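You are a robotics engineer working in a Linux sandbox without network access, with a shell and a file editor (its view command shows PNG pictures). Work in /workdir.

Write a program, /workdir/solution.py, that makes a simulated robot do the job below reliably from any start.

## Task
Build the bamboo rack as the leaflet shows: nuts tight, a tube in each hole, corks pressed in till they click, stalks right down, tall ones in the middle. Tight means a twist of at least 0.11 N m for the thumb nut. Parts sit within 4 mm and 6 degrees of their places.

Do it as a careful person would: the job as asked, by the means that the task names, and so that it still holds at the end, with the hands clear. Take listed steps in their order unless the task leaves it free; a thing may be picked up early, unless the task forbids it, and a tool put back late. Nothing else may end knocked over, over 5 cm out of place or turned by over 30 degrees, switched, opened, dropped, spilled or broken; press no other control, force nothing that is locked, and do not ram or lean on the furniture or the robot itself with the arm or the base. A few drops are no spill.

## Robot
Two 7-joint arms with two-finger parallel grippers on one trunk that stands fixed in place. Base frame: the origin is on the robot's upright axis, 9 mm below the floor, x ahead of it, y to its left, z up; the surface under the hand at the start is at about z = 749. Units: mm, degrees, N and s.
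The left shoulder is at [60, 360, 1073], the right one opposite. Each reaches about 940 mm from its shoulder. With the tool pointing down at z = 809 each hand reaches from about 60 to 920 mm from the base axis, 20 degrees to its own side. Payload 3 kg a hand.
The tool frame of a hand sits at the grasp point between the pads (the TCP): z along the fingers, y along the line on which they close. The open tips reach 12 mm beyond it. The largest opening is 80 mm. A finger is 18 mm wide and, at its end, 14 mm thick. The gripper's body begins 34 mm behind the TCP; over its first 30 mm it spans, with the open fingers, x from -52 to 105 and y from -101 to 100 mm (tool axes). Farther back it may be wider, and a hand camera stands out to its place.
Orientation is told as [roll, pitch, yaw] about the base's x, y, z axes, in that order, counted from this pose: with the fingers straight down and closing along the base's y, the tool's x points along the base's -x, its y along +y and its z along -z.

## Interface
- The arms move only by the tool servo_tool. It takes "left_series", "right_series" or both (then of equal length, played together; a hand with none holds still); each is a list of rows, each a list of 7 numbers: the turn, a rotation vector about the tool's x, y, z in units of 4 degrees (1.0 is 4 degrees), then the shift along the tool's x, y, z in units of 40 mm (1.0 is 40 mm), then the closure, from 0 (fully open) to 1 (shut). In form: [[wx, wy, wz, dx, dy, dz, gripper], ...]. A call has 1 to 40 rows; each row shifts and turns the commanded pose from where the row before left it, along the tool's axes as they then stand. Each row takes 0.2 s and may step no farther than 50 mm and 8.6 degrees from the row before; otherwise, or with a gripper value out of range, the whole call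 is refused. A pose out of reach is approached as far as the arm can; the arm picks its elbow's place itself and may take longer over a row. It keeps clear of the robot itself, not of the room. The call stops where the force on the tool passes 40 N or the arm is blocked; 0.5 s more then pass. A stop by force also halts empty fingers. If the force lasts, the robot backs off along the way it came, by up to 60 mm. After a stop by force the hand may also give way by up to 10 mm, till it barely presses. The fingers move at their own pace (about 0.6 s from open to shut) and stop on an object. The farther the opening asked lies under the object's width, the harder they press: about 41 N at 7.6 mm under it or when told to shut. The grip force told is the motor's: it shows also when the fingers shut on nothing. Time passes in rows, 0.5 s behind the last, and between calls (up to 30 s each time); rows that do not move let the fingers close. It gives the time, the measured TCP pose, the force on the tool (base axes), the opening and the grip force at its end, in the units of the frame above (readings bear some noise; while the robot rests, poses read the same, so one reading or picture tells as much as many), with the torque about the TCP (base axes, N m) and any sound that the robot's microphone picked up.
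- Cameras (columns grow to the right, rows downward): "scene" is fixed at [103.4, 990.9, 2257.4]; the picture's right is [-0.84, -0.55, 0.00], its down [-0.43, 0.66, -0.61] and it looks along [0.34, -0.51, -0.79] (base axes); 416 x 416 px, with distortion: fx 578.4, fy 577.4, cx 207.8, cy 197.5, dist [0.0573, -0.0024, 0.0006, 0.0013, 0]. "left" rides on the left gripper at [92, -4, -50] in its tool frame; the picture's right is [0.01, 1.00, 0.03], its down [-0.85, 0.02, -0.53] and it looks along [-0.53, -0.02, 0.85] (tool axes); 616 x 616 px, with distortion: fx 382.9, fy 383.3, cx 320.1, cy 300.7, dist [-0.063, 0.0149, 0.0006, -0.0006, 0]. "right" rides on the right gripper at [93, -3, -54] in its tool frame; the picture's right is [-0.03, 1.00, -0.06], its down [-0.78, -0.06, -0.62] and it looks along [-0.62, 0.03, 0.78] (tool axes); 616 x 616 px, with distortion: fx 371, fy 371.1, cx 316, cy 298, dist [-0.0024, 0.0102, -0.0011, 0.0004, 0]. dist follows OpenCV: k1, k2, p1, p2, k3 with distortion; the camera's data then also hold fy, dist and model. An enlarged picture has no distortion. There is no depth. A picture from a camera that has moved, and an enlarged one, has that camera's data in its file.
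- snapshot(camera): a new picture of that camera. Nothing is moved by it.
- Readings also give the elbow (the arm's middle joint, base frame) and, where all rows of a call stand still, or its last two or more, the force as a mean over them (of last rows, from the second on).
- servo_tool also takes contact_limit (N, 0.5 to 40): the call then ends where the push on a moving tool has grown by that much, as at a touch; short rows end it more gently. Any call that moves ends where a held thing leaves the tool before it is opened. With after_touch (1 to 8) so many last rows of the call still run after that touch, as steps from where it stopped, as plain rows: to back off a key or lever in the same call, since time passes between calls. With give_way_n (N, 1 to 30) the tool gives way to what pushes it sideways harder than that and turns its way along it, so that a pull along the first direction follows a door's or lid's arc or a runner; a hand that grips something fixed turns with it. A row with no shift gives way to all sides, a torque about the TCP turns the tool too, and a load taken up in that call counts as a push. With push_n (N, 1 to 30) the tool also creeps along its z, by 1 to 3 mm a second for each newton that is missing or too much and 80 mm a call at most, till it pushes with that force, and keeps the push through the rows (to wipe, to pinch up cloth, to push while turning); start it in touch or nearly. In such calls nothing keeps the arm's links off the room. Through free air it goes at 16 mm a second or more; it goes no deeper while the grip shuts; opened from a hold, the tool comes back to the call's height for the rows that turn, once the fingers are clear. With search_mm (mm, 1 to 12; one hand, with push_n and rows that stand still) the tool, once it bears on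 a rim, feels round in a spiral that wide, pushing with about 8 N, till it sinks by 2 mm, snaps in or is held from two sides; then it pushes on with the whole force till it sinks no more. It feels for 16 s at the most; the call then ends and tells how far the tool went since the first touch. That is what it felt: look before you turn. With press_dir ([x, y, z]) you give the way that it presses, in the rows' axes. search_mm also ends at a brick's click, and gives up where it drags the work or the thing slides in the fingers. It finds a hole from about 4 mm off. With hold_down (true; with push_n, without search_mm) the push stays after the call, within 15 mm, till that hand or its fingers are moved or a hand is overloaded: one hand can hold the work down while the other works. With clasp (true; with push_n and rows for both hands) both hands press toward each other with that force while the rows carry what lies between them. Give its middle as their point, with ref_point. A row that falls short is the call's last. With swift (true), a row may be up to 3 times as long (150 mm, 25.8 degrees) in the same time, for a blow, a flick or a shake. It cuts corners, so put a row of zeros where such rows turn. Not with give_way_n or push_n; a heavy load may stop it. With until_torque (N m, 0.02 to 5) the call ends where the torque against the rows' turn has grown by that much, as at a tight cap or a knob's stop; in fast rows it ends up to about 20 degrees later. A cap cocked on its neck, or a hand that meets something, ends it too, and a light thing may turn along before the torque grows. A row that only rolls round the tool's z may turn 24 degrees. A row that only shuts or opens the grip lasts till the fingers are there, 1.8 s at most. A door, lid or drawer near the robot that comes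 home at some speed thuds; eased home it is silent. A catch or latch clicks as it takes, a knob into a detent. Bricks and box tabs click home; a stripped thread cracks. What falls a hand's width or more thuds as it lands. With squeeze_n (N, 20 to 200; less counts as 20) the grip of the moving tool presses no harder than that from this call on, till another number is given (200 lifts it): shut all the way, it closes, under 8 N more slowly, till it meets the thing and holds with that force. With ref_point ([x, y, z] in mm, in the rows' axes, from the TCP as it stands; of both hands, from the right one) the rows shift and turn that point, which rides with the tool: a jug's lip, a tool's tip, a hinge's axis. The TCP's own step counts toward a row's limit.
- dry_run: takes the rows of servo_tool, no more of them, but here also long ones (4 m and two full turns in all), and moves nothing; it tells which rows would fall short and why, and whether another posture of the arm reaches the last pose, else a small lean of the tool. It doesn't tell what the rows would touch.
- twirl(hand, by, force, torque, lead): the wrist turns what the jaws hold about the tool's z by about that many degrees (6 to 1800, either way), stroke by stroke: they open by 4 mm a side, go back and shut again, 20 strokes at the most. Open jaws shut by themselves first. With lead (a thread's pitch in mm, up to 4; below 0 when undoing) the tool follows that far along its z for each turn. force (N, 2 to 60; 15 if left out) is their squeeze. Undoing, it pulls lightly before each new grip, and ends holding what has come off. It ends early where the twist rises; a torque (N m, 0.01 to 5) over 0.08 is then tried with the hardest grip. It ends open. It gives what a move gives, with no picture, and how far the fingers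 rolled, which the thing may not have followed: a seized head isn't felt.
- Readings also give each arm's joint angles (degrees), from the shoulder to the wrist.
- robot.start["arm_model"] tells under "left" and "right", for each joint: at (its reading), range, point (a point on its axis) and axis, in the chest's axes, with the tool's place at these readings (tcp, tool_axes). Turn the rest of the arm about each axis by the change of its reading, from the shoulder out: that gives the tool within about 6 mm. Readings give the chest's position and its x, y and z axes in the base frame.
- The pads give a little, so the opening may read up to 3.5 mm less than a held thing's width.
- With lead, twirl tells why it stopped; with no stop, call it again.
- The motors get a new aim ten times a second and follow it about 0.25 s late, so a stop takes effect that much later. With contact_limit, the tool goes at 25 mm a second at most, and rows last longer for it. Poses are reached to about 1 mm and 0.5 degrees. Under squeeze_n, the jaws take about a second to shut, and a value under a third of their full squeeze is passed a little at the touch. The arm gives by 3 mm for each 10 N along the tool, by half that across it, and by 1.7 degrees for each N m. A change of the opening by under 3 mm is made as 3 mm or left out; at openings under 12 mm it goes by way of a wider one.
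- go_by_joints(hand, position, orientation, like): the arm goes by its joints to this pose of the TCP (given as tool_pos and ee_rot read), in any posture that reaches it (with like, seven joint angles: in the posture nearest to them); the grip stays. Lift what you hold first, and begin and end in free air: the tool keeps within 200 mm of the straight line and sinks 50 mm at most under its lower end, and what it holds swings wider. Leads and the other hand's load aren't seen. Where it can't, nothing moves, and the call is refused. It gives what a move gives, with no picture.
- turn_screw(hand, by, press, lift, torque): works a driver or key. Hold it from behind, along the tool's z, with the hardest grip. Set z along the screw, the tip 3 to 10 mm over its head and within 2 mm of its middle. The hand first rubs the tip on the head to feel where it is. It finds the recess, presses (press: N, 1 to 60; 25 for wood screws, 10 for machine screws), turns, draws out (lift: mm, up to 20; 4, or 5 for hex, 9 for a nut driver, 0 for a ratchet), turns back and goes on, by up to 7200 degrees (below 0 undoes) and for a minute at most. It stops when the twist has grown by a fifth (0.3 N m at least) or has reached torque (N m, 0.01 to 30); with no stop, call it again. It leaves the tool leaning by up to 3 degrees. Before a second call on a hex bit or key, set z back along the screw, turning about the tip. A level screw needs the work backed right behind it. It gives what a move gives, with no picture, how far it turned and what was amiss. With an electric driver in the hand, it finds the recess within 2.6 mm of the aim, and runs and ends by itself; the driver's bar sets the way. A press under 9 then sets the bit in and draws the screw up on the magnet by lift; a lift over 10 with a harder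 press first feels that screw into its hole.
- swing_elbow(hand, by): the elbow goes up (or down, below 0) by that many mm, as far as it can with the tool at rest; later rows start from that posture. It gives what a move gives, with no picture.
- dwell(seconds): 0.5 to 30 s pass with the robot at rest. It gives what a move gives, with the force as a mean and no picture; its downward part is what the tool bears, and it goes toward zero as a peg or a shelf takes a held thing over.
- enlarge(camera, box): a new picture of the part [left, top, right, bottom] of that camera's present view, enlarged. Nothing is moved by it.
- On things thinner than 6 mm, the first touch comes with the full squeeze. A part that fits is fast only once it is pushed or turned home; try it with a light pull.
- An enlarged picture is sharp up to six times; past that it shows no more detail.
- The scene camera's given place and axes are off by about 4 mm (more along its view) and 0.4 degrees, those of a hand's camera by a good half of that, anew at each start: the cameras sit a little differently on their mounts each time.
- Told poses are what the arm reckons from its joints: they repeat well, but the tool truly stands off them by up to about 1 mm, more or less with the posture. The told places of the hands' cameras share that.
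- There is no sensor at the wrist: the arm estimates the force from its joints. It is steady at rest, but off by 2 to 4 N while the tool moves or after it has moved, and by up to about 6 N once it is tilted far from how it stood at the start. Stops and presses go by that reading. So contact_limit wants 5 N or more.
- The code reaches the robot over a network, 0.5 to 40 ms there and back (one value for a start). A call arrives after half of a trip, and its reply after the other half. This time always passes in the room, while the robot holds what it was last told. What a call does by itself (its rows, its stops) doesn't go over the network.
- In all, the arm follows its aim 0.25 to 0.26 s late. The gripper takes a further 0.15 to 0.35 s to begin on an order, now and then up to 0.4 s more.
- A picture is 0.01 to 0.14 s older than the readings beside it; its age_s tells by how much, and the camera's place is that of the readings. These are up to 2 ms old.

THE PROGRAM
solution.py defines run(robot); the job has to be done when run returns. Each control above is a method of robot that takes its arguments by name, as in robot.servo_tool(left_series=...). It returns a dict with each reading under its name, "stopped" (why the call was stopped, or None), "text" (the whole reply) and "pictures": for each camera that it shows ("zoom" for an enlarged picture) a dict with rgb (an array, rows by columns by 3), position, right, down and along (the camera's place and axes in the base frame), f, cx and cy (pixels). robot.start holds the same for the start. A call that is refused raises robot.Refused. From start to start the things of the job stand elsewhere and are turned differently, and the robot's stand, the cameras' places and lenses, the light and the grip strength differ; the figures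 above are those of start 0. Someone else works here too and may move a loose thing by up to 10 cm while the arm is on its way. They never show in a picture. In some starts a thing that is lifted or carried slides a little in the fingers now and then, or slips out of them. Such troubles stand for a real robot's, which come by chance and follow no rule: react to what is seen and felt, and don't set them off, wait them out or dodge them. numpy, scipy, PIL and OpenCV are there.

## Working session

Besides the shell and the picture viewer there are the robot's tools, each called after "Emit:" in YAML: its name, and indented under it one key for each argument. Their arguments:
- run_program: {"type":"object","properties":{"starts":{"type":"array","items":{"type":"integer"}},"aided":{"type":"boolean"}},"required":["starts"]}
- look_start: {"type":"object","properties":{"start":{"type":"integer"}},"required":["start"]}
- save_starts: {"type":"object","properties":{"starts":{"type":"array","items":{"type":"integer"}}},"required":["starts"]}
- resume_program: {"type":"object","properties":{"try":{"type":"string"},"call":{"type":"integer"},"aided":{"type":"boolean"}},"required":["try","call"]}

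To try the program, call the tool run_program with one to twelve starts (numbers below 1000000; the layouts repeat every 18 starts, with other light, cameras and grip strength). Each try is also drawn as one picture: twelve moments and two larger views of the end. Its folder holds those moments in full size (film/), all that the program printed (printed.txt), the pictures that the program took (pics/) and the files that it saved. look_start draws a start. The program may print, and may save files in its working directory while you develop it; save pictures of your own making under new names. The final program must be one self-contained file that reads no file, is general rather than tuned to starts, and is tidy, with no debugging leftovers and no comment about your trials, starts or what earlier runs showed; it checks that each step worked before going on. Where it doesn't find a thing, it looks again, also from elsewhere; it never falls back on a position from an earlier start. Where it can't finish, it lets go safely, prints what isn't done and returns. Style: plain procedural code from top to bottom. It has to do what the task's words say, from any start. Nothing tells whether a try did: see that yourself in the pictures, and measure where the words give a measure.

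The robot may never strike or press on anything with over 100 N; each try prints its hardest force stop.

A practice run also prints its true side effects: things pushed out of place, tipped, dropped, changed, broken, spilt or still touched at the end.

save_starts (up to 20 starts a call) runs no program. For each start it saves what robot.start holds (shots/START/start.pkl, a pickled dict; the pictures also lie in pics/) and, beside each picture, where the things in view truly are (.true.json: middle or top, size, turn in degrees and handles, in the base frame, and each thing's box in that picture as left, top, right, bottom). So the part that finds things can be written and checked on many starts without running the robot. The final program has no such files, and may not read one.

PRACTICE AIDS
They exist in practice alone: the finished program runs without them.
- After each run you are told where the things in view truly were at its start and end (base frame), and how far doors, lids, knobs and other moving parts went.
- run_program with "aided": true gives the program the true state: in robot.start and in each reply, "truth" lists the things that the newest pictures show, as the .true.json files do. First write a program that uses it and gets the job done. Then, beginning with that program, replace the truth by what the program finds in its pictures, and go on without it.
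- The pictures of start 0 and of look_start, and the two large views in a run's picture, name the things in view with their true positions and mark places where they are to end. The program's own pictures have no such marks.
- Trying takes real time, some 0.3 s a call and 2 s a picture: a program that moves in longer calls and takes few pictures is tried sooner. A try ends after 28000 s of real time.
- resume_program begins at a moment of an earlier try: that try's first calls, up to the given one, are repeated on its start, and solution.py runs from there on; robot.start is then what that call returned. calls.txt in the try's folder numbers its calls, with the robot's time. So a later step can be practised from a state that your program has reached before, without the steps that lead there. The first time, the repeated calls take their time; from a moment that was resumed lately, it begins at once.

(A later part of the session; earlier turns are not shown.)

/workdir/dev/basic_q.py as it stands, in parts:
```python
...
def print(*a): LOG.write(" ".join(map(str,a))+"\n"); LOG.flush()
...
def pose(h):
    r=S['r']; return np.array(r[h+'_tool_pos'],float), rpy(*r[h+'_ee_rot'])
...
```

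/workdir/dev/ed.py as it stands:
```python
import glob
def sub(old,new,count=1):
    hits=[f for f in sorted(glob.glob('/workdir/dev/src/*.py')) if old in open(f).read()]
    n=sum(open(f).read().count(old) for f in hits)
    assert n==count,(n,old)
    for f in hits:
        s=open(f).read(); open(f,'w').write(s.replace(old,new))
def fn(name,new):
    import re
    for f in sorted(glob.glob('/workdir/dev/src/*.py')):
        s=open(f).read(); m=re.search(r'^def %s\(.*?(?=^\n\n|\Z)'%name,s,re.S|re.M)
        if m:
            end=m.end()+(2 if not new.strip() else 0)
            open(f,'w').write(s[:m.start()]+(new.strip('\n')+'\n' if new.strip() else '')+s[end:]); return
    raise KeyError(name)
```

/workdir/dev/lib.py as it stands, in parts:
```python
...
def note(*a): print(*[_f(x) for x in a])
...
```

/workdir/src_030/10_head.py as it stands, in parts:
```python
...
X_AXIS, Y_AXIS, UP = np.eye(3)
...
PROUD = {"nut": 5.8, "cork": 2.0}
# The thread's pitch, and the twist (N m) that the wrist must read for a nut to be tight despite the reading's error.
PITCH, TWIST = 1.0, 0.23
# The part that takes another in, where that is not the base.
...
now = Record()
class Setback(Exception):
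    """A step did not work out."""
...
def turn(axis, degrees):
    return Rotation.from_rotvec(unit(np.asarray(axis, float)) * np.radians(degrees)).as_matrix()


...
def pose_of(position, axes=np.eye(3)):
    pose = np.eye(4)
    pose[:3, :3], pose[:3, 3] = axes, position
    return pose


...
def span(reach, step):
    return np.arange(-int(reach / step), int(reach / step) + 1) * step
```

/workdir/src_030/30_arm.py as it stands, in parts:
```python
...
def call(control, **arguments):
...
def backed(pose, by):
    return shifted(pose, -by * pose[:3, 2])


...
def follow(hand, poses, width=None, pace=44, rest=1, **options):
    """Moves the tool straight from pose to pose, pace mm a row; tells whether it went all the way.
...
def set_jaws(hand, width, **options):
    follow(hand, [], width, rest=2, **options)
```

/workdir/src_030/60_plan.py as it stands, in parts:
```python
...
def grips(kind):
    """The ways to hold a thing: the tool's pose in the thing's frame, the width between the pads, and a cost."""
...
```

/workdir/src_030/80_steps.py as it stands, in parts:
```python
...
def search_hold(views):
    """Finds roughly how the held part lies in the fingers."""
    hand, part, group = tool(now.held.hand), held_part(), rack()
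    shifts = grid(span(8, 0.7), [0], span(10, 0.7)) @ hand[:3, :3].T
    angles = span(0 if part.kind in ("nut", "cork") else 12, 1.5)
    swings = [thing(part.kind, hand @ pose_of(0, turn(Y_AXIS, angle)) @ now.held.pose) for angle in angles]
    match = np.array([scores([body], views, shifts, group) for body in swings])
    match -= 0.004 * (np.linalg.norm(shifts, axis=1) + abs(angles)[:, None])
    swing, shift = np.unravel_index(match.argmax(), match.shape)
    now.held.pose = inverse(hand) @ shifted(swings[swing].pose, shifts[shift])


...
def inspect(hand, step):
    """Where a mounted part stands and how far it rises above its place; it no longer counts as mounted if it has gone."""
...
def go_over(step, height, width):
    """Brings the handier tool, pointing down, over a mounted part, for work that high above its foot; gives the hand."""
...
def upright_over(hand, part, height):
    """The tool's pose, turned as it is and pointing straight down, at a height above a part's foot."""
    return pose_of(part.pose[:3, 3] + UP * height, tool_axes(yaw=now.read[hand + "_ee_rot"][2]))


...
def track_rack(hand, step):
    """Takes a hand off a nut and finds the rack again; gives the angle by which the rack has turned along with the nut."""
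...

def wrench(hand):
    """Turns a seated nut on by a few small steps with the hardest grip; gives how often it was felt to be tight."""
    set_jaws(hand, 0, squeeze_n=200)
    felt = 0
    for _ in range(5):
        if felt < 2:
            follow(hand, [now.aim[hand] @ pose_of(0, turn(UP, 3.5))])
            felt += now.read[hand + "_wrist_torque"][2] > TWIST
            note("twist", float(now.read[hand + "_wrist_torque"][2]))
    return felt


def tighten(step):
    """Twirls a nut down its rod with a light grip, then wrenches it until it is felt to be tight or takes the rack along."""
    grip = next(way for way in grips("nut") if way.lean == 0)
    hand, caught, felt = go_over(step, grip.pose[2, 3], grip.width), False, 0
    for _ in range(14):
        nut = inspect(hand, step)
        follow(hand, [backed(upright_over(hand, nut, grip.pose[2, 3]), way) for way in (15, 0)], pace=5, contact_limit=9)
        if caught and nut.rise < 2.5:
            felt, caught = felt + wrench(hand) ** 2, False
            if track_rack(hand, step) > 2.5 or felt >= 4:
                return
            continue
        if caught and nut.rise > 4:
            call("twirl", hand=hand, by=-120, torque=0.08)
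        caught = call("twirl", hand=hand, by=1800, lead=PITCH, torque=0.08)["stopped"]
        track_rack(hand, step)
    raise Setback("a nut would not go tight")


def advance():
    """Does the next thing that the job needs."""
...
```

Emit:
resume_program:
  try: "030_start68"
  call: 159
  aided: true

```text
start 68: the program ran to its end; ended at 601 s after 115 calls; force stops 1, the hardest at 40 N; side effects: none; picture: runs/031_start68/film.png
truly, at the start (base frame, mm): rack base middle [665.0, 19.0, 782.0], turned 145.0 degrees; brass sleeve middle [821.0, 210.0, 761.0], turned -77.0 degrees; brass sleeve middle [604.0, 171.0, 769.0], turned 85.0 degrees; tube rail middle [661.0, 290.0, 759.0], turned -88.0 degrees; glass tube middle [800.0, 456.0, 785.0], turned -144.0 degrees; glass tube middle [788.0, 341.0, 793.0], turned -16.0 degrees; glass tube middle [748.0, 264.0, 793.0], turned -151.0 degrees; glass tube middle [751.0, 205.0, 793.0], turned -178.0 degrees; short bamboo stalk middle [815.0, -181.0, 832.0], turned -67.0 degrees; tall bamboo stalk middle [860.0, -229.0, 756.0], turned -172.0 degrees; tall bamboo stalk middle [891.0, -367.0, 752.0], turned 112.0 degrees; short bamboo stalk middle [834.0, -272.0, 832.0], turned 4.0 degrees; thumb nut middle [619.0, -205.0, 751.0], turned 24.0 degrees; thumb nut middle [697.0, -334.0, 751.0], turned -2.0 degrees; cork middle [759.0, -138.0, 748.0], turned 93.0 degrees; cork middle [752.0, -244.0, 755.0], turned 68.0 degrees
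truly, at the end (base frame, mm): rack base middle [646.0, -1.0, 782.0], turned 102.0 degrees; brass sleeve middle [669.0, -110.0, 782.0], turned -109.0 degrees; brass sleeve middle [622.0, 109.0, 782.0], turned 89.0 degrees; tube rail middle [645.0, -1.0, 810.0], turned -78.0 degrees; glass tube middle [788.0, 341.0, 793.0], turned -16.0 degrees; glass tube middle [748.0, 264.0, 793.0], turned -151.0 degrees; glass tube middle [561.0, -5.0, 785.0], turned 172.0 degrees; short bamboo stalk middle [815.0, -181.0, 832.0], turned -67.0 degrees; tall bamboo stalk middle [860.0, -229.0, 756.0], turned -172.0 degrees; tall bamboo stalk middle [891.0, -367.0, 752.0], turned 112.0 degrees; short bamboo stalk middle [834.0, -272.0, 832.0], turned 4.0 degrees; thumb nut middle [622.0, 108.0, 821.0], turned 173.0 degrees; thumb nut middle [697.0, -334.0, 751.0], turned -2.0 degrees; cork middle [759.0, -138.0, 748.0], turned 93.0 degrees; cork middle [752.0, -244.0, 755.0], turned 68.0 degrees; cork middle [783.0, -281.0, 755.0], turned 36.0 degrees
```

```bash
cd /workdir; d=$(ls -d runs/* | tail -1); echo $d; grep -E 'AIR' $d/log.txt | awk '{printf "%s/%s ",$5,$6}'; echo; grep -E 'NUT|Trace|Error' $d/log.txt | cut -c17-200
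```

```text
runs/031_start68
0.07/-0.01 -0.04/-0.02 0.02/0 0.03/0.01 0.08/0.1 0.01/0.01 -0.1/0 -0.05/0 -0.11/0.01 -0.1/0 
NUT -270/105 0.04 | -270/105 -0.04 18.2 | -273/105 0.17 18.2 | -276/105 0.07 18.2 DROP 0.12
NUT -276/105 -0.05 | -276/105 0.03 18.2 | -279/105 -0.05 18.2 | -282/105 0.24 18.2 DROP 0.22
NUT -282/105 0.02 | -282/105 0.11 18.2 | -285/105 0.1 18.2 | 73/105 0.08 18.2 DROP 0.19
NUT 73/105 -0.11 | 73/105 0.04 18.2 | 73/105 0.14 18.5 | 73/105 0.19 18.9 DROP 0.23
NUT 73/105 -0.04 | 73/105 -0.01 18.9 | 72/105 0.14 19.2 | 72/105 0.1 19.2 DROP 0.07
NUT 72/105 0.03 | 72/105 0.06 19.2 | 72/105 -0.05 19.2 | 72/105 0.08 19.2 DROP 0.1
NUT 72/105 -0.02 | 72/105 -0.03 19.2 | 72/105 0.06 19.2 | 72/105 -0.1 18.9 DROP -0.17
NUT 72/105 0.07 | 72/105 0.02 18.9 | 73/104 -0.15 18.5 | 73/104 -0.04 18.5 DROP 0.01
NUT 72/105 -0.05 | 73/104 -0.14 18.5 | 73/104 -0.09 18.2 | 73/104 0.13 17.8 DROP 0.15
NUT 73/104 -0.02 | 73/104 -0.01 17.8 | 72/104 0.1 18.2 | 72/102 0.13 18.2 DROP 0.22
NUT 72/102 -0.09 | 72/102 -0.03 18.2 | 72/102 0.16 18.5 | 72/102 0.04 18.9 DROP 0.14
NUT 72/102 -0.1 | 72/102 0.03 18.9 | 71/102 0.23 18.9 | 71/102 0.19 19.2 DROP 0.11
NUT 71/102 0.08 | 71/102 0.1 19.2 | 71/102 0.06 19.2 | 71/102 0.12 19.2 DROP 0.09
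NUT 71/102 0.03 | 71/102 0.05 19.2 | 71/102 0.04 19.2 | 71/102 0.12 18.9 DROP 0.05
```

```bash
cd /workdir/dev
cat > _e.py <<'E'
from ed import *
fn('wrench','''def wrench(hand):
    """Turns a seated nut on a little with the hardest grip; gives the twist, which is what falls away as the jaws open."""
    set_jaws(hand, 0, squeeze_n=200)
    follow(hand, [now.aim[hand] @ pose_of(0, turn(UP, angle)) for angle in (2.5, 5, 7.5)])
    loaded = now.read[hand + "_wrist_torque"][2]
    set_jaws(hand, 30)
    note("twist", float(loaded - now.read[hand + "_wrist_torque"][2]))
    return loaded - now.read[hand + "_wrist_torque"][2]
''')
fn('tighten','''def tighten(step):
    """Twirls a nut down its rod with a light grip, then wrenches it until it has twice been felt to be tight."""
    grip = next(way for way in grips("nut") if way.lean == 0)
    hand, seated, felt = go_over(step, grip.pose[2, 3], grip.width), 0, 0
    for _ in range(14):
        nut = inspect(hand, step)
        follow(hand, [backed(upright_over(hand, nut, grip.pose[2, 3]), way) for way in (15, 0)], pace=5, contact_limit=9)
        if seated and nut.rise < 2.5:
            for _ in range(3):
                felt += felt < 2 and wrench(hand) > TWIST
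            seated -= 1
            if felt + (track_rack(hand, step) > 2.5) >= 2:
                return
            continue
        if seated and nut.rise > 4:
            call("twirl", hand=hand, by=-120, torque=0.08)
        seated = 3 if call("twirl", hand=hand, by=1800, lead=PITCH, torque=0.08)["stopped"] else 0
        track_rack(hand, step)
    raise Setback("a nut would not go tight")
''')
sub("PITCH, TWIST = 1.0, 0.23","PITCH, TWIST = 1.0, 0.15")
sub('''    angles = span(0 if part.kind in ("nut", "cork") else 12, 1.5)''','''    angles = span(12, 1.5) if part.kind not in PROUD else span(30 * (now.held.tries > 1), 3)''')
sub('''abs(angles)[:, None])''','''np.minimum(abs(angles), 12)[:, None])''')
E
python3 _e.py
cat > ck.py <<'E'
import sys,glob,re
for d in sorted(sum([glob.glob(f'/workdir/runs/{r}*') for r in sys.argv[1:]],[])):
    L=open(d+'/log.txt').read().split('\n'); kind=None; out=[]
    for i,l in enumerate(L):
        m=re.search(r' plan (\w+) (\w+) lean (\S+)',l)
        if ' plan ' in l: kind=m and m[1]; tag=m and m[2][0]+m[3]
        if kind!='cork': continue
        if ' pic ' in l and 'align' in l: pic=l.split()[4]
        if ' error ' in l: print('\n',d[-11:],tag,'pic',pic,'err',l.split('error ')[1][:34],end=' '); first=True
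        if ' inserted ' in l:
            print('I',' '.join(l.split('inserted [')[1].split()[:3]),('F'+re.search(r' F(\[.*?\])',L[i-1])[1]) if first else '',end=' '); first=False
E
python3 ck.py 026 029 030
```

```text
 026_start38 r0 pic 45 err [0.94 -0.82 -14 0.12 -0.14 -0] I -0.09 0.26 -0.34 F[-0.2 -0.3 4] 
 026_start38 r0 pic 48 err [-0.02 -2.59 -11.5 0.06 0.15 0] I 0.27 0.31 0.02 F[-1 0.1 3.6] 
 026_start38 r0 pic 51 err [1.13 -0.02 -13.4 0.22 0.03 0] I 0.56 -0 0.09 F[-1.2 0.6 2.6] 
 026_start38 r0 pic 55 err [0.48 -1.4 -12.7 0.13 -0.03 -0] I 0.23 0.54 -0.54 F[-1.3 -0.5 0.9] 
 026_start41 l-15 pic 41 err [0.01 -1.23 -14.2 -0.33 0.12 -0] I 0.25 0.51 0.11 F[-2.8 0 3.3] 
 026_start41 l-30 pic 44 err [-0.31 -0.81 -12.4 -0.21 0.07 0] I 1.38 -0.38 3.87 F[-4.8 0.6 9.2] I 0.38 0.12 -0.23  
 026_start41 r60 pic 47 err [0.31 1.71 -12.8 0.07 -0.07 -0] I 0.02 0.02 0.35 F[1.7 0.1 2.9] 
 026_start41 r45 pic 51 err [0.18 -0.62 -13.6 -0.09 -0.35 -0] I 0.16 -0.02 0.59 F[-0.1 0.7 5.2] 
 029_start43 r0 pic 51 err [0.01 0.64 -13.9 0.27 -0.17 -0] I 0.25 -0.04 -0.18 F[-0.7 1.9 4.6] 
 029_start43 r0 pic 54 err [1.1 1.64 -12.2 0.42 -0.23 0] I -0.42 -0.18 0.08 F[-0.5 1.2 2.9] 
 029_start43 r0 pic 57 err [-0.71 -0.91 -12.6 0.37 -0.21 -0] I 0.09 -0.05 0.35 F[-1.2 2.3 1.7] 
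 029_start43 r45 pic 60 err [-2.16 0.56 -11.9 0.01 0.16 -0] I 0.89 0.95 4.54 F[-1.3 3 9.7] I 0.49 0.05 -0.16  
 030_start58 r0 pic 44 err [-0.14 -0.13 -13.5 0.22 -0.18 0] I 0.71 1.51 4.52 F[-0.4 0.8 -1.6] I -0.29 -0.29 0.12  
 030_start58 r0 pic 47 err [0.07 -0.61 -13.1 -0.33 0.04 0] I 0.11 0.19 0.44 F[-0.8 0.7 0.1] 
 030_start58 l30 pic 50 err [-0.71 -1.55 -12.6 0.4 0.08 0] I 0.57 0.02 0.6 F[-2 1.5 2.4] 
 030_start58 r0 pic 53 err [0.13 -0.45 -12.3 0.71 -0.31 -0] I 0.39 1.32 4.57 F[0.1 0.1 -1.8] I 0.59 0.32 1.87  
 030_start67 r0 pic 40 err [-1.39 1.77 -12.5 0.6 0.31 0] I 0.17 0.36 3.39 F[-0.5 -0.8 7.4] I 1.17 0.86 5.19  I -0.03 1.26 4.19  I -0.13 -0.64 2.99  
 030_start67 r0 pic 41 err [1.02 0.76 -8.78 -0.04 -0.03 -0] 
 030_start67 r0 pic 42 err [1.05 0.85 -12.7 -0.03 -0.08 -0] 
 030_start67 r0 pic 43 err [0.42 0.68 -12.1 0.55 -0.18 -0] 
 030_start67 r0 pic 44 err [-0.74 0.5 -12.4 -0.28 0.12 0] 
 030_start67 r0 pic 45 err [0.18 0.27 -12.6 0.56 0.25 0] 
 030_start67 r0 pic 46 err [-1.09 -0.04 -12.3 -0.06 0.2 0] 
 030_start67 r0 pic 47 err [0.87 0.89 -11.7 0.19 0.09 -0] 
 030_start67 r0 pic 48 err [-0.34 -0.2 -11.7 0.01 0.44 0] 
 030_start67 r0 pic 49 err [-0.38 0.04 -11.8 0.75 -0.29 -0] 
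 030_start67 r-15 pic 51 err [1.46 1.39 -11.6 0.38 -0.03 -0] I 0.26 0.36 -0.54 F[1.1 -1.4 2.6] 
 030_start67 l0 pic 54 err [-0.58 -2.21 -11.8 0.01 0.37 -0] I 0.14 0.22 0.09 F[-0.3 2.3 2.6] 
 030_start67 r0 pic 57 err [-0.22 -1.02 -13.1 0.01 -0.05 -0] I 0.04 0.22 0.37 F[0.5 -1.7 1.7] 
 030_start67 r0 pic 60 err [-0.9 -0.22 -12.3 0.05 -0.13 0] I 0.05 -0.16 0.26 F[1.4 -1.1 2.5] 
 030_start68 r0 pic 54 err [-0.46 -1.25 -11.7 0.36 -0 -0] I 0.16 1.19 4.41 F[-2.9 0.1 6.7] I -0.04 -0.21 0.11  
 030_start68 r0 pic 57 err [-1.34 -0.88 -12.5 0.24 -0.06 -0] I 0.07 0.47 0.26 F[-2.5 -2.4 3.2] 
 030_start68 r-15 pic 60 err [-0.44 0.32 -11.4 0.28 0.14 0] I 0.48 -0.21 3.86 F[-1.4 -1.4 -0.5] I 0.98 0.29 3.76  I 0.18 0.19 -0.64  
 030_start68 r45 pic 63 err [0.62 0.58 -12.4 0.41 0.11 0] I 1.03 1.4 6.67 F[-3.8 -1 3.6] I 1.53 1.2 5.17  I 0.53 0.8 5.27  I -0.37 1.1 5.27  
 030_start68 r45 pic 64 err [3.69 -5.31 -15.3 -4.19 -5.94 -0] 
 030_start68 r45 pic 65 err [0.34 -0.63 -11.9 -0.85 -0.52 0] I 0.37 0.18 0.32 F[-3.2 0 5.5] 
 030_start69 l0 pic 41 err [-0.23 1.13 -12.9 0.14 -0.47 -0] I 1.41 -0.78 3.85 F[-1.2 -1.4 7.2] I -0.29 0.32 -0.35  
 030_start69 l0 pic 44 err [0.94 -0.6 -13.3 -0.86 -0.29 0] I 0.36 -0 -0.24 F[-0.6 -0.8 3.2] 
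 030_start69 l-30 pic 47 err [-1.21 0.23 -14.1 -1.04 0.65 0] I 0.55 -1.75 4.01 F[-1.1 -0.2 2] I 0.05 -0.55 -0.49  
 030_start69 l0 pic 51 err [1.1 -1.09 -13.2 -0.66 -0.12 0] I 0.34 0.25 -0.08 F[-0.8 0.1 3.9] 
```

```bash
cd /workdir; wc -l dev/src/*.py; cat dev/build.py
```

```text
   189 dev/src/10_head.py
   127 dev/src/20_shapes.py
   120 dev/src/30_arm.py
   204 dev/src/40_view.py
   277 dev/src/50_find.py
   405 dev/src/60_plan.py
   275 dev/src/70_moves.py
   358 dev/src/80_steps.py
  1955 total
"""build.py [final] [stop=N] [resume=RUN:CALL] [exp=file] [keep=0]"""
import sys,glob,re
A=dict(a.split('=') if '=' in a else (a,1) for a in sys.argv[1:])
s=''.join(open(f).read() for f in sorted(glob.glob('/workdir/dev/src/*.py')))
if 'final' in A:
    s=''.join(l for l in s.splitlines(True) if not re.match(r'\s*(note|show|checkpoint)\(',l))
else:
    s+=open('/workdir/dev/debug.py').read()+f"STOP={A.get('stop')}\nKEEP={A.get('keep',1)}\nEXPERIMENT=None\n"
    if 'resume' in A:
        r,c=A['resume'].split(':'); s+=f"RESUME=({c},{open(f'/workdir/runs/{r}/state{c}.pkl','rb').read()!r})\n"
    else: s+="RESUME=None\n"
    if 'fast' in A: s+='def tighten(step): pass\n'
    if 'exp' in A: s+=open(A['exp']).read()
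compile(s,'solution.py','exec'); open('/workdir/solution.py','w').write(s); print(s.count('\n'),'lines')
```

```bash
cd /workdir/dev; cat src/10_head.py src/20_shapes.py src/30_arm.py
```

```text
"""Builds the bamboo rack: sleeves, rail, thumb nuts, tubes, corks and stalks, in the leaflet's order.

The hand cameras calibrate themselves on a survey of the table. Things are found by matching
their outlines to the edges in several pictures. One hand carries a part while the other watches
it from the side, so that it is lined up with its seat before it goes in.

Lengths are in mm and angles in degrees. A pose is a 4 x 4 matrix in the base frame.
"""
from collections import Counter
from contextlib import suppress
from functools import cache
from itertools import combinations, product
from math import hypot
from types import SimpleNamespace as Record

import cv2
import numpy as np
from scipy.spatial import cKDTree
from scipy.spatial.distance import cdist
from scipy.spatial.transform import Rotation

HANDS = ("left", "right")
OTHER = {"left": "right", "right": "left"}
SIDE = {"left": 1, "right": -1}
X_AXIS, Y_AXIS, UP = np.eye(3)

# The kit at its nominal size. The origin of a thing is the middle of its foot.
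HOLES = (-75, -25, 25, 75)
RODS = (-112.5, 112.5)
BASE_TOP, POCKET_FLOOR, RAIL_FOOT, RAIL_TOP, ROD_TOP = 21.0, 12.0, 69.0, 77.5, 89.6
TUBE_LENGTH, TUBE_FLOOR, CORK_PLUG, CORK_LENGTH = 96.2, 4.4, 8.8, 20.0
TUBE_TOP = POCKET_FLOOR + TUBE_LENGTH
MAT = 7.6
STEM = {"short stalk": 133.5, "tall stalk": 167.0}
LEAVES = 41.0
STALK_TINT, TUBE_TINT = 0.18, 0.07
HOLDER = {"tube": "tube holder", "short stalk": "stalk holder", "tall stalk": "stalk holder"}

# Solids as (is round, middle x, middle y, half x, half y, lowest z, highest z).
SOLIDS = {
    "base": [(False, 0, 0, 130, 41, 1.5, BASE_TOP)] + [(True, x, 0, 2.87, 2.87, BASE_TOP, ROD_TOP - 1) for x in RODS],
    "rail": [(False, 0, 0, 124.15, 21.15, 0, 8.5)],
    "sleeve": [(True, 0, 0, 6.7, 6.7, 0.4, 47.6)],
    "nut": [(True, 0, 0, 10.15, 10.15, 4.2, 12.3), (True, 0, 0, 6.05, 6.05, 0.3, 4.2)],
    "tube": [(True, 0, 0, 13.45, 13.45, 1.5, TUBE_LENGTH)],
    "cork": [(True, 0, 0, 14.4, 14.4, CORK_PLUG, 19.5), (True, 0, 0, 10.1, 10.1, 1.0, CORK_PLUG)],
    "short stalk": [(True, 0, 0, 5.55, 5.55, 0.3, STEM["short stalk"])],
    "tall stalk": [(True, 0, 0, 5.55, 5.55, 0.3, STEM["tall stalk"])],
    "stalk holder": [(True, 0, 0, 11.25, 11.25, 0, 38.5)],
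    "tube holder": [(True, 0, 0, 19.3, 19.3, 0, 14)],
    "mat": [(False, 0, 0, 123, 128.5, 0, MAT)],
    "rests": [(False, x, -18, 7, 22, 0, 17.5) for x in (-50, 50)] + [(True, x, -90, 6, 6, 0, 24.5) for x in (-34, 34)],
    "hole": [],
}
# Further circles that show on a thing, as (middle x, z, radius).
CIRCLES = {
    "base": [(x, BASE_TOP, 14.6) for x in HOLES],
    "rail": [(x, 8.5, 14.3) for x in HOLES] + [(x, 8.5, 3.65) for x in RODS],
    "sleeve": [(0, 0.2, 3.6), (0, 47.8, 3.6)],
    "nut": [(0, 0.2, 3.1), (0, 12.4, 3.1)],
    "tube": [(0, TUBE_LENGTH, 10.8)],
    "cork": [(0, 0, 6.4), (0, CORK_LENGTH, 8.1)],
    "short stalk": [(0, 22 + 33.3 * k, 5.9) for k in range(4)],
    "tall stalk": [(0, 22 + 33.3 * k, 5.9) for k in range(5)],
    "stalk holder": [(0, 38.5, 6.3)],
    "tube holder": [(0, 14, 14)],
    "hole": [(0, 0, 14.5)],
}

# The leaflet's steps as (kind, x and z of its foot on the base).
STEPS = ([("sleeve", x, BASE_TOP) for x in RODS] + [("rail", 0, RAIL_FOOT)] + [("nut", x, RAIL_TOP) for x in RODS]
         + [("tube", x, POCKET_FLOOR) for x in HOLES] + [("cork", x, TUBE_TOP - CORK_PLUG) for x in HOLES]
         + [("tall stalk" if abs(x) < 50 else "short stalk", x, POCKET_FLOOR + TUBE_FLOOR) for x in (-75, 75, -25, 25)])
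# The height at which the foot of a part meets the rack.
ENTRY = {"sleeve": ROD_TOP, "rail": ROD_TOP, "nut": ROD_TOP, "tube": RAIL_TOP, "cork": TUBE_TOP,
         **dict.fromkeys(STEM, TUBE_TOP - CORK_PLUG + CORK_LENGTH)}
HOVER = 12.0
# How far above its place a part comes to rest until it is screwed down or pressed in.
PROUD = {"nut": 5.8, "cork": 2.0}
# The thread's pitch, and the twist (N m) that the wrist must read for a nut to be tight despite the reading's error.
PITCH, TWIST = 1.0, 0.15
# The part that takes another in, where that is not the base.
HOST = {"tube": "rail", "cork": "tube", **dict.fromkeys(STEM, "cork")}

# The pads' middle lies this far ahead of the TCP; long parts are held at these heights, the best first.
PAD_AHEAD, PAD_HALF = 3.2, 8.8
GRIP_HEIGHTS = {"sleeve": (39, 24), "tube": (84, 48, 22, 12), "short stalk": (119, 85, 45), "tall stalk": (122, 152, 137, 90, 50)}
# Places, as (back along the tool, up), that a hand passes on its way to and from a grip.
APPROACH = 55
SWEEP = ((0, 0), (0, 12), (12, 0), (0, 26), (26, 0), (0, 42), (42, 0), (0, 60), (0, 85), (APPROACH, 0), (APPROACH, 35), (APPROACH, 70))
# Views of each half of the table as (outward shift of the aim, outward azimuth, elevation, distance).
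SURVEY = ((-290, 0, 58, 400), (-200, -20, 82, 400), (0, 60, 55, 420), (0, 0, 52, 430), (50, 0, 85, 400), (0, -85, 58, 410))

# After this many moves that bring the job no further, the program gives up.
PATIENCE = 18

# What the program knows at present; run() fills it.
now = Record()


class Setback(Exception):
    """A step did not work out."""


# ---------------------------------------------------------------- poses

def unit(v):
    return v / np.maximum(np.linalg.norm(v, axis=-1, keepdims=True), 1e-9)


def turn(axis, degrees):
    return Rotation.from_rotvec(unit(np.asarray(axis, float)) * np.radians(degrees)).as_matrix()


def turn_onto(a, b):
    """The least rotation that takes direction a to direction b."""
    axis = np.cross(a, b)
    if np.linalg.norm(axis) < 1e-9:
        axis = np.cross(a, X_AXIS if abs(a[0]) < 0.9 else Y_AXIS)
    return turn(axis, angle_between(a, b))


def angle_between(a, b):
    return np.degrees(np.arctan2(np.linalg.norm(np.cross(a, b)), np.dot(a, b)))


def heading(v):
    return np.degrees(np.arctan2(v[1], v[0]))


def pose_of(position, axes=np.eye(3)):
    pose = np.eye(4)
    pose[:3, :3], pose[:3, 3] = axes, position
    return pose


def shifted(pose, by):
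    return pose_of(pose[:3, 3] + by, pose[:3, :3])


def at_height(pose, z):
    return pose_of([*pose[:2, 3], z], pose[:3, :3])


def inverse(pose):
    return pose_of(-pose[:3, 3] @ pose[:3, :3], pose[:3, :3].T)


def to_world(pose, points):
    return np.asarray(points) @ pose[:3, :3].T + pose[:3, 3]


def to_local(pose, points):
    return (np.asarray(points) - pose[:3, 3]) @ pose[:3, :3]


def tool_axes(roll=0.0, pitch=0.0, yaw=0.0):
    return Rotation.from_euler("xyz", [roll, pitch, yaw], degrees=True).as_matrix() @ np.diag([-1.0, 1.0, -1.0])


def orientation_of(pose):
    """Roll, pitch and yaw of a tool's pose."""
    axes = pose[:3, :3] @ tool_axes()
    yaw = heading(axes[:, 0])
    axes = turn(UP, -yaw) @ axes
    return np.array([heading([axes[1, 1], -axes[1, 2]]), heading([axes[0, 0], -axes[2, 0]]), yaw]).tolist()


def difference(pose, goal):
    """Shift and rotation vector (radians) that lead from one pose to another."""
    return np.r_[goal[:3, 3] - pose[:3, 3], Rotation.from_matrix(goal[:3, :3] @ pose[:3, :3].T).as_rotvec()]


def advanced(pose, step):
    return pose_of(pose[:3, 3] + step[:3], Rotation.from_rotvec(step[3:]).as_matrix() @ pose[:3, :3])


def tilt(pose):
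    return angle_between(pose[:3, 2], UP)


def grid(*ranges):
    return np.stack(np.meshgrid(*ranges, indexing="ij"), -1).reshape(-1, len(ranges)).astype(float)


def span(reach, step):
    return np.arange(-int(reach / step), int(reach / step) + 1) * step


# ---------------------------------------------------------------- shapes

def make_body(kind, pose, solids, circles=(), score=0.0):
    """A rigid body. Its ball, given by the height of its middle and its radius, holds all its solids."""
    middle = (min([s[5] for s in solids], default=0) + max([s[6] for s in solids], default=0)) / 2
    radius = max([hypot(abs(x) + half_x, abs(y) + half_y, max(middle - low, high - middle))
                  for _, x, y, half_x, half_y, low, high in solids], default=0)
    return Record(kind=kind, pose=pose, solids=solids, circles=circles, score=score, ball=(middle, radius))


def thing(kind, pose, score=0.0):
    solids = [(s[0], *(now.scale * np.array(s[1:]))) for s in SOLIDS[kind]]
    return make_body(kind, pose, solids, now.scale * np.array(CIRCLES.get(kind, [])), score)


def with_leaves(body):
    if body.kind not in STEM:
        return body
    stem = body.solids[0][6]
    return make_body(body.kind, body.pose, body.solids + [(True, 0, 0, 9, 9, stem, stem + 14),
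                                                          (True, 0, 0, 16, 16, stem + 14, length_of(body.kind))])


def placed(body, pose):
    return Record(**{**vars(body), "pose": pose})


def length_of(kind):
    return now.scale * (STEM[kind] + LEAVES if kind in STEM else max([s[6] for s in SOLIDS[kind]], default=0))


def middle_of(body):
    return to_world(body.pose, UP * length_of(body.kind) / 2)


def gripper(pose, opening):
    """A hand as solids: pads, finger shanks, body, side box, camera, bracket and wrist."""
    fingers = [(False, 0, side * (opening / 2 + y), half_x, half_y, low, high)
               for y, half_x, half_y, low, high in ((6.7, 8.8, 6.7, -5.6, 12.0), (11, 9.5, 8, -14, -5.6),
                                                    (16.5, 10.5, 8.5, -34, -14)) for side in (-1, 1)]
    body = [(False, 0, 0, 21, 103, -130, -34), (False, -40, 0, 13, 17, -86, -43), (False, 93, 0, 24, 22, -90, -42),
            (False, 52, 0, 30, 17, -104, -68), (True, 0, 0, 46, 46, -305, -95), (False, 0, 62, 30, 30, -162, -120)]
    return make_body("hand", pose, fingers + body)


def surface(solids, spacing):
    points = []
    for is_round, x, y, half_x, half_y, low, high in solids:
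        half = np.array([half_x, half_y, (high - low) / 2])
        cube = grid(*[np.linspace(-1, 1, int(2 * size / spacing) + 2) for size in half])
        cube = cube[abs(cube).max(1) == 1]
        if is_round:
            cube[:, :2] = unit(cube[:, :2]) * abs(cube[:, :2]).max(1, keepdims=True)
        points.append(cube * half + [x, y, (low + high) / 2])
    return np.vstack(points)


def distance_to(body, points):
    """How far points lie outside a body (below zero: inside it)."""
    local = to_local(body.pose, points)
    nearest = np.full(len(local), np.inf)
    for is_round, x, y, half_x, half_y, low, high in body.solids:
        dx, dy = abs(local[:, 0] - x), abs(local[:, 1] - y)
        dx, dy = (np.hypot(dx, dy) - half_x, -np.inf) if is_round else (dx - half_x, dy - half_y)
        dz = np.maximum(low - local[:, 2], local[:, 2] - high)
        outside = np.sqrt(np.maximum(dx, 0) ** 2 + np.maximum(dy, 0) ** 2 + np.maximum(dz, 0) ** 2)
        nearest = np.minimum(nearest, outside + np.minimum(np.maximum(np.maximum(dx, dy), dz), 0))
    return nearest


def hidden(points, eye, bodies):
    """Which points cannot be seen from the eye because one of the bodies is in the way."""
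    blocked = np.zeros(len(points), bool)
    sight = unit(points - eye)
    for body in bodies:
        toward = body.pose[:3, 3] + body.ball[0] * body.pose[:3, 2] - eye
        near = np.flatnonzero((sight @ toward) ** 2 > toward @ toward - body.ball[1] ** 2)
        if not len(near):
            continue
        grow = 0.6 if body.kind == "hand" else -0.12
        start = to_local(body.pose, eye)
        ray = to_local(body.pose, points[near]) - start + 1e-9
        for is_round, x, y, half_x, half_y, low, high in body.solids:
            origin = start - [x, y, (low + high) / 2]
            half = np.array([half_x, half_y, (high - low) / 2]) + grow
            enter, leave = -origin / ray - half / abs(ray), -origin / ray + half / abs(ray)
            if is_round:
                a, b = (ray[:, :2] ** 2).sum(1), ray[:, :2] @ origin[:2]
                root = b * b - a * (origin[:2] @ origin[:2] - half[0] ** 2)
                root = np.sign(root) * np.sqrt(abs(root))
                enter[:, 0], leave[:, 0] = (-b - root) / a, (-b + root) / a
            blocked[near] |= (0 < enter.max(1)) & (enter.max(1) < np.minimum(leave.min(1), 1))
    return blocked


def line_edge(a, b, spacing):
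    a, b = np.array(a, float), np.array(b, float)
    count = int(max(2, np.linalg.norm(b - a) / spacing))
    return np.c_[a + (np.arange(count)[:, None] + 0.5) / count * (b - a), np.tile(unit(b - a), (count, 1))]


def circle_edge(x, y, z, radius, spacing):
    a = np.linspace(0, 2 * np.pi, int(max(8, 2 * np.pi * radius / spacing)), endpoint=False)
    return np.c_[x + radius * np.cos(a), y + radius * np.sin(a), z + 0 * a, -np.sin(a), np.cos(a), 0 * a]


def outline(body, eye, spacing):
    """Points and tangents of the edges that a body shows to the eye."""
    seen_from = to_local(body.pose, eye)
    edges = [circle_edge(x, 0, z, radius, spacing) for x, z, radius in body.circles]
    for is_round, x, y, half_x, half_y, low, high in body.solids:
        if is_round:
            edges += [circle_edge(x, y, z, half_x, spacing) for z in (low, high)]
            dx, dy = seen_from[0] - x, seen_from[1] - y
            aside = np.arccos(min(1.0, half_x / max(np.hypot(dx, dy), 1e-6)))
            corners = [(x + half_x * np.cos(a), y + half_x * np.sin(a))
                       for a in np.arctan2(dy, dx) + np.array([-aside, aside]) if aside > 0]
        else:
            corners = [(x + i * half_x, y + j * half_y) for i, j in ((-1, -1), (-1, 1), (1, 1), (1, -1))]
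            edges += [line_edge((*corners[i - 1], z), (*corners[i], z), spacing) for i in range(4) for z in (low, high)]
        edges += [line_edge((*corner, low), (*corner, high), spacing) for corner in corners]
    edges = np.vstack(edges)
    points, tangents = to_world(body.pose, edges[:, :3]), edges[:, 3:] @ body.pose[:3, :3].T
    keep = ~hidden(points, eye, [body]) & (abs((unit(points - eye) * tangents).sum(1)) < 0.96)
    return points[keep], tangents[keep]


# ---------------------------------------------------------------- arms

def call(control, **arguments):
    reply = getattr(now.robot, control)(**arguments)
    now.read.update(reply)
    sounds = " ".join(line for line in reply["text"].splitlines() if line.startswith("heard"))
    now.clicked = (now.clicked or "snap" in sounds or "click" in sounds) and "pop" not in sounds
    if "hand" in arguments:
        now.aim[arguments["hand"]] = tool(arguments["hand"])
    return reply


def tool(hand):
    return pose_of(now.read[hand + "_tool_pos"], tool_axes(*now.read[hand + "_ee_rot"]))


def opening(hand):
    return now.read[hand + "_grip_width"]


def joints(hand):
    return np.array(now.read[hand + "_joint angles"], float)


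def shoulder(hand):
    return to_world(now.chest, now.arms[hand]["point"][0])


def backed(pose, by):
    return shifted(pose, -by * pose[:3, 2])


def kinematics(hand, angles):
    """For rows of joint angles: the tool's poses, and a point on and the direction of each joint's axis."""
    model = now.arms[hand]
    pose, points, axes = np.tile(now.chest, (len(angles), 1, 1)), [], []
    for point, axis, change in zip(np.array(model["point"]), unit(np.array(model["axis"])), (angles - model["at"]).T):
        points.append(pose[:, :3, :3] @ point + pose[:, :3, 3])
        axes.append(pose[:, :3, :3] @ axis)
        step = np.tile(np.eye(4), (len(angles), 1, 1))
        step[:, :3, :3] = Rotation.from_rotvec(np.radians(change)[:, None] * axis).as_matrix()
        step[:, :3, 3] = point - step[:, :3, :3] @ point
        pose = pose @ step
    return pose @ pose_of(model["tcp"], np.transpose(model["tool_axes"])), np.stack(points, 1), np.stack(axes, 1)


def solve(hand, goals, guess):
    """Joint angles, elbow up, for tool poses; and how awkward each is, which is infinite where it is out of reach."""
    low, high = np.transpose(now.arms[hand]["range"])
    angles = guess + np.zeros((len(goals), 7))
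    for step in range(22):
        poses, points, axes = kinematics(hand, angles)
        twist = Rotation.from_matrix(goals[:, :3, :3] @ poses[:, :3, :3].transpose(0, 2, 1))
        error = np.c_[(goals[:, :3, 3] - poses[:, :3, 3]) / 300, twist.as_rotvec()]
        if step == 0:
            angles[:, 6] += 2 * np.degrees(np.arctan2((twist.as_quat()[:, :3] * axes[:, 6]).sum(1), twist.as_quat()[:, 3]))
        else:
            slope = np.concatenate([np.cross(axes, poses[:, None, :3, 3] - points) / 300, axes], 2)
            ease = -np.radians(angles) * [0, 0, 0.8, 0, 0.1, 0, 0] * (step < 16)
            wanted = error - np.einsum("nj,nji->ni", ease, slope)
            change = ease + (slope @ np.linalg.solve(slope.transpose(0, 2, 1) @ slope + 0.002 * np.eye(6), wanted[..., None]))[..., 0]
            angles += np.degrees(change) / np.maximum(1, abs(change).max(1, keepdims=True) / 0.5)
        angles[:, 6] = (angles[:, 6] - (low[6] + high[6]) / 2 + 180) % 360 + (low[6] + high[6]) / 2 - 180
        angles[:, :6] = np.clip(angles[:, :6], np.maximum(low[:6] + 6, [-180, -180, -180, 33, -180, -180]), high[:6] - 6)
    room = np.minimum(angles - low, high - angles)
    awkward = (np.maximum(0, 1 - room / [30, 30, 30, 50, 70, 40, 45]) ** 2).sum(1) * 4 + np.maximum(0, 1 - angles[:, 3] / 55) * 3
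    return angles, np.where((abs(error).max(1) < 0.003) & (room[:, 6] > 15), awkward, np.inf)


def postures(hand, goals):
    """As solve, with the forearm rolled over where that is the only way."""
    goals = np.reshape(goals, (-1, 4, 4))
    angles, awkward = np.zeros((len(goals), 7)), np.full(len(goals), np.inf)
    wrists = goals[:, :3, 3] - 207 * goals[:, :3, 2] - shoulder(hand)
    near = np.linalg.norm(wrists, axis=1) < 800
    swivel = np.outer(heading(wrists.T), np.eye(7)[0]) * now.arms[hand]["axis"][0][2]
    for forearm_roll, steepest in ((0, -1.1), (110, -0.8), (-110, -0.8)):
        chosen = near & np.isinf(awkward) & (goals[:, 2, 2] > steepest) & (goals[:, 2, 2] < 0.1)
        if chosen.any():
            angles[chosen], awkward[chosen] = solve(hand, goals[chosen], swivel[chosen] + [0, 25, 0, 90, forearm_roll, 65, 0])
    return angles, awkward


def follow(hand, poses, width=None, pace=44, rest=1, **options):
    """Moves the tool straight from pose to pose, pace mm a row; tells whether it went all the way.

    Rows count from the pose that the arm aims at. The tool always sticks a little off that,
    so its readings correct the reckoned aim only in part.
    """
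    if width is not None:
        now.closure[hand] = float(np.clip(1 - width / 80, 0, 1))
    rows, start, aim = [], tool(hand), now.aim[hand]
    for goal in poses:
        step = difference(aim, goal)
        count = int(max(np.linalg.norm(step[:3]), 300 * np.linalg.norm(step[3:])) / pace) + 1
        for _ in range(count):
            shift, twist = step.reshape(2, 3) @ aim[:3, :3] / count
            rows.append([*np.degrees(twist) / 4, *shift / 40, now.closure[hand]])
            aim = advanced(aim, step / count)
    rows, now.aim[hand] = np.array(rows + [[0] * 6 + [now.closure[hand]]] * rest).tolist(), aim
    for first in range(0, len(rows), 40):
        if call("servo_tool", **{hand + "_series": rows[first:first + 40]}, **options)["stopped"]:
            now.aim[hand] = tool(hand)
            return False
    if np.linalg.norm(now.read[hand + "_contact_force"]) < 2.5 or miss(hand, start) > 25 and not options:
        trust = min(0.25 + miss(hand, start) / 500, 0.8) if miss(hand, aim) < 3 else 1
        now.aim[hand] = advanced(aim, trust * difference(aim, tool(hand)))
    return True


def miss(hand, goal):
    """How far the tool is from a pose; a degree counts as a millimetre."""
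    step = difference(tool(hand), goal)
    return max(np.linalg.norm(step[:3]), np.degrees(np.linalg.norm(step[3:])))


def set_jaws(hand, width, **options):
    follow(hand, [], width, rest=2, **options)
```

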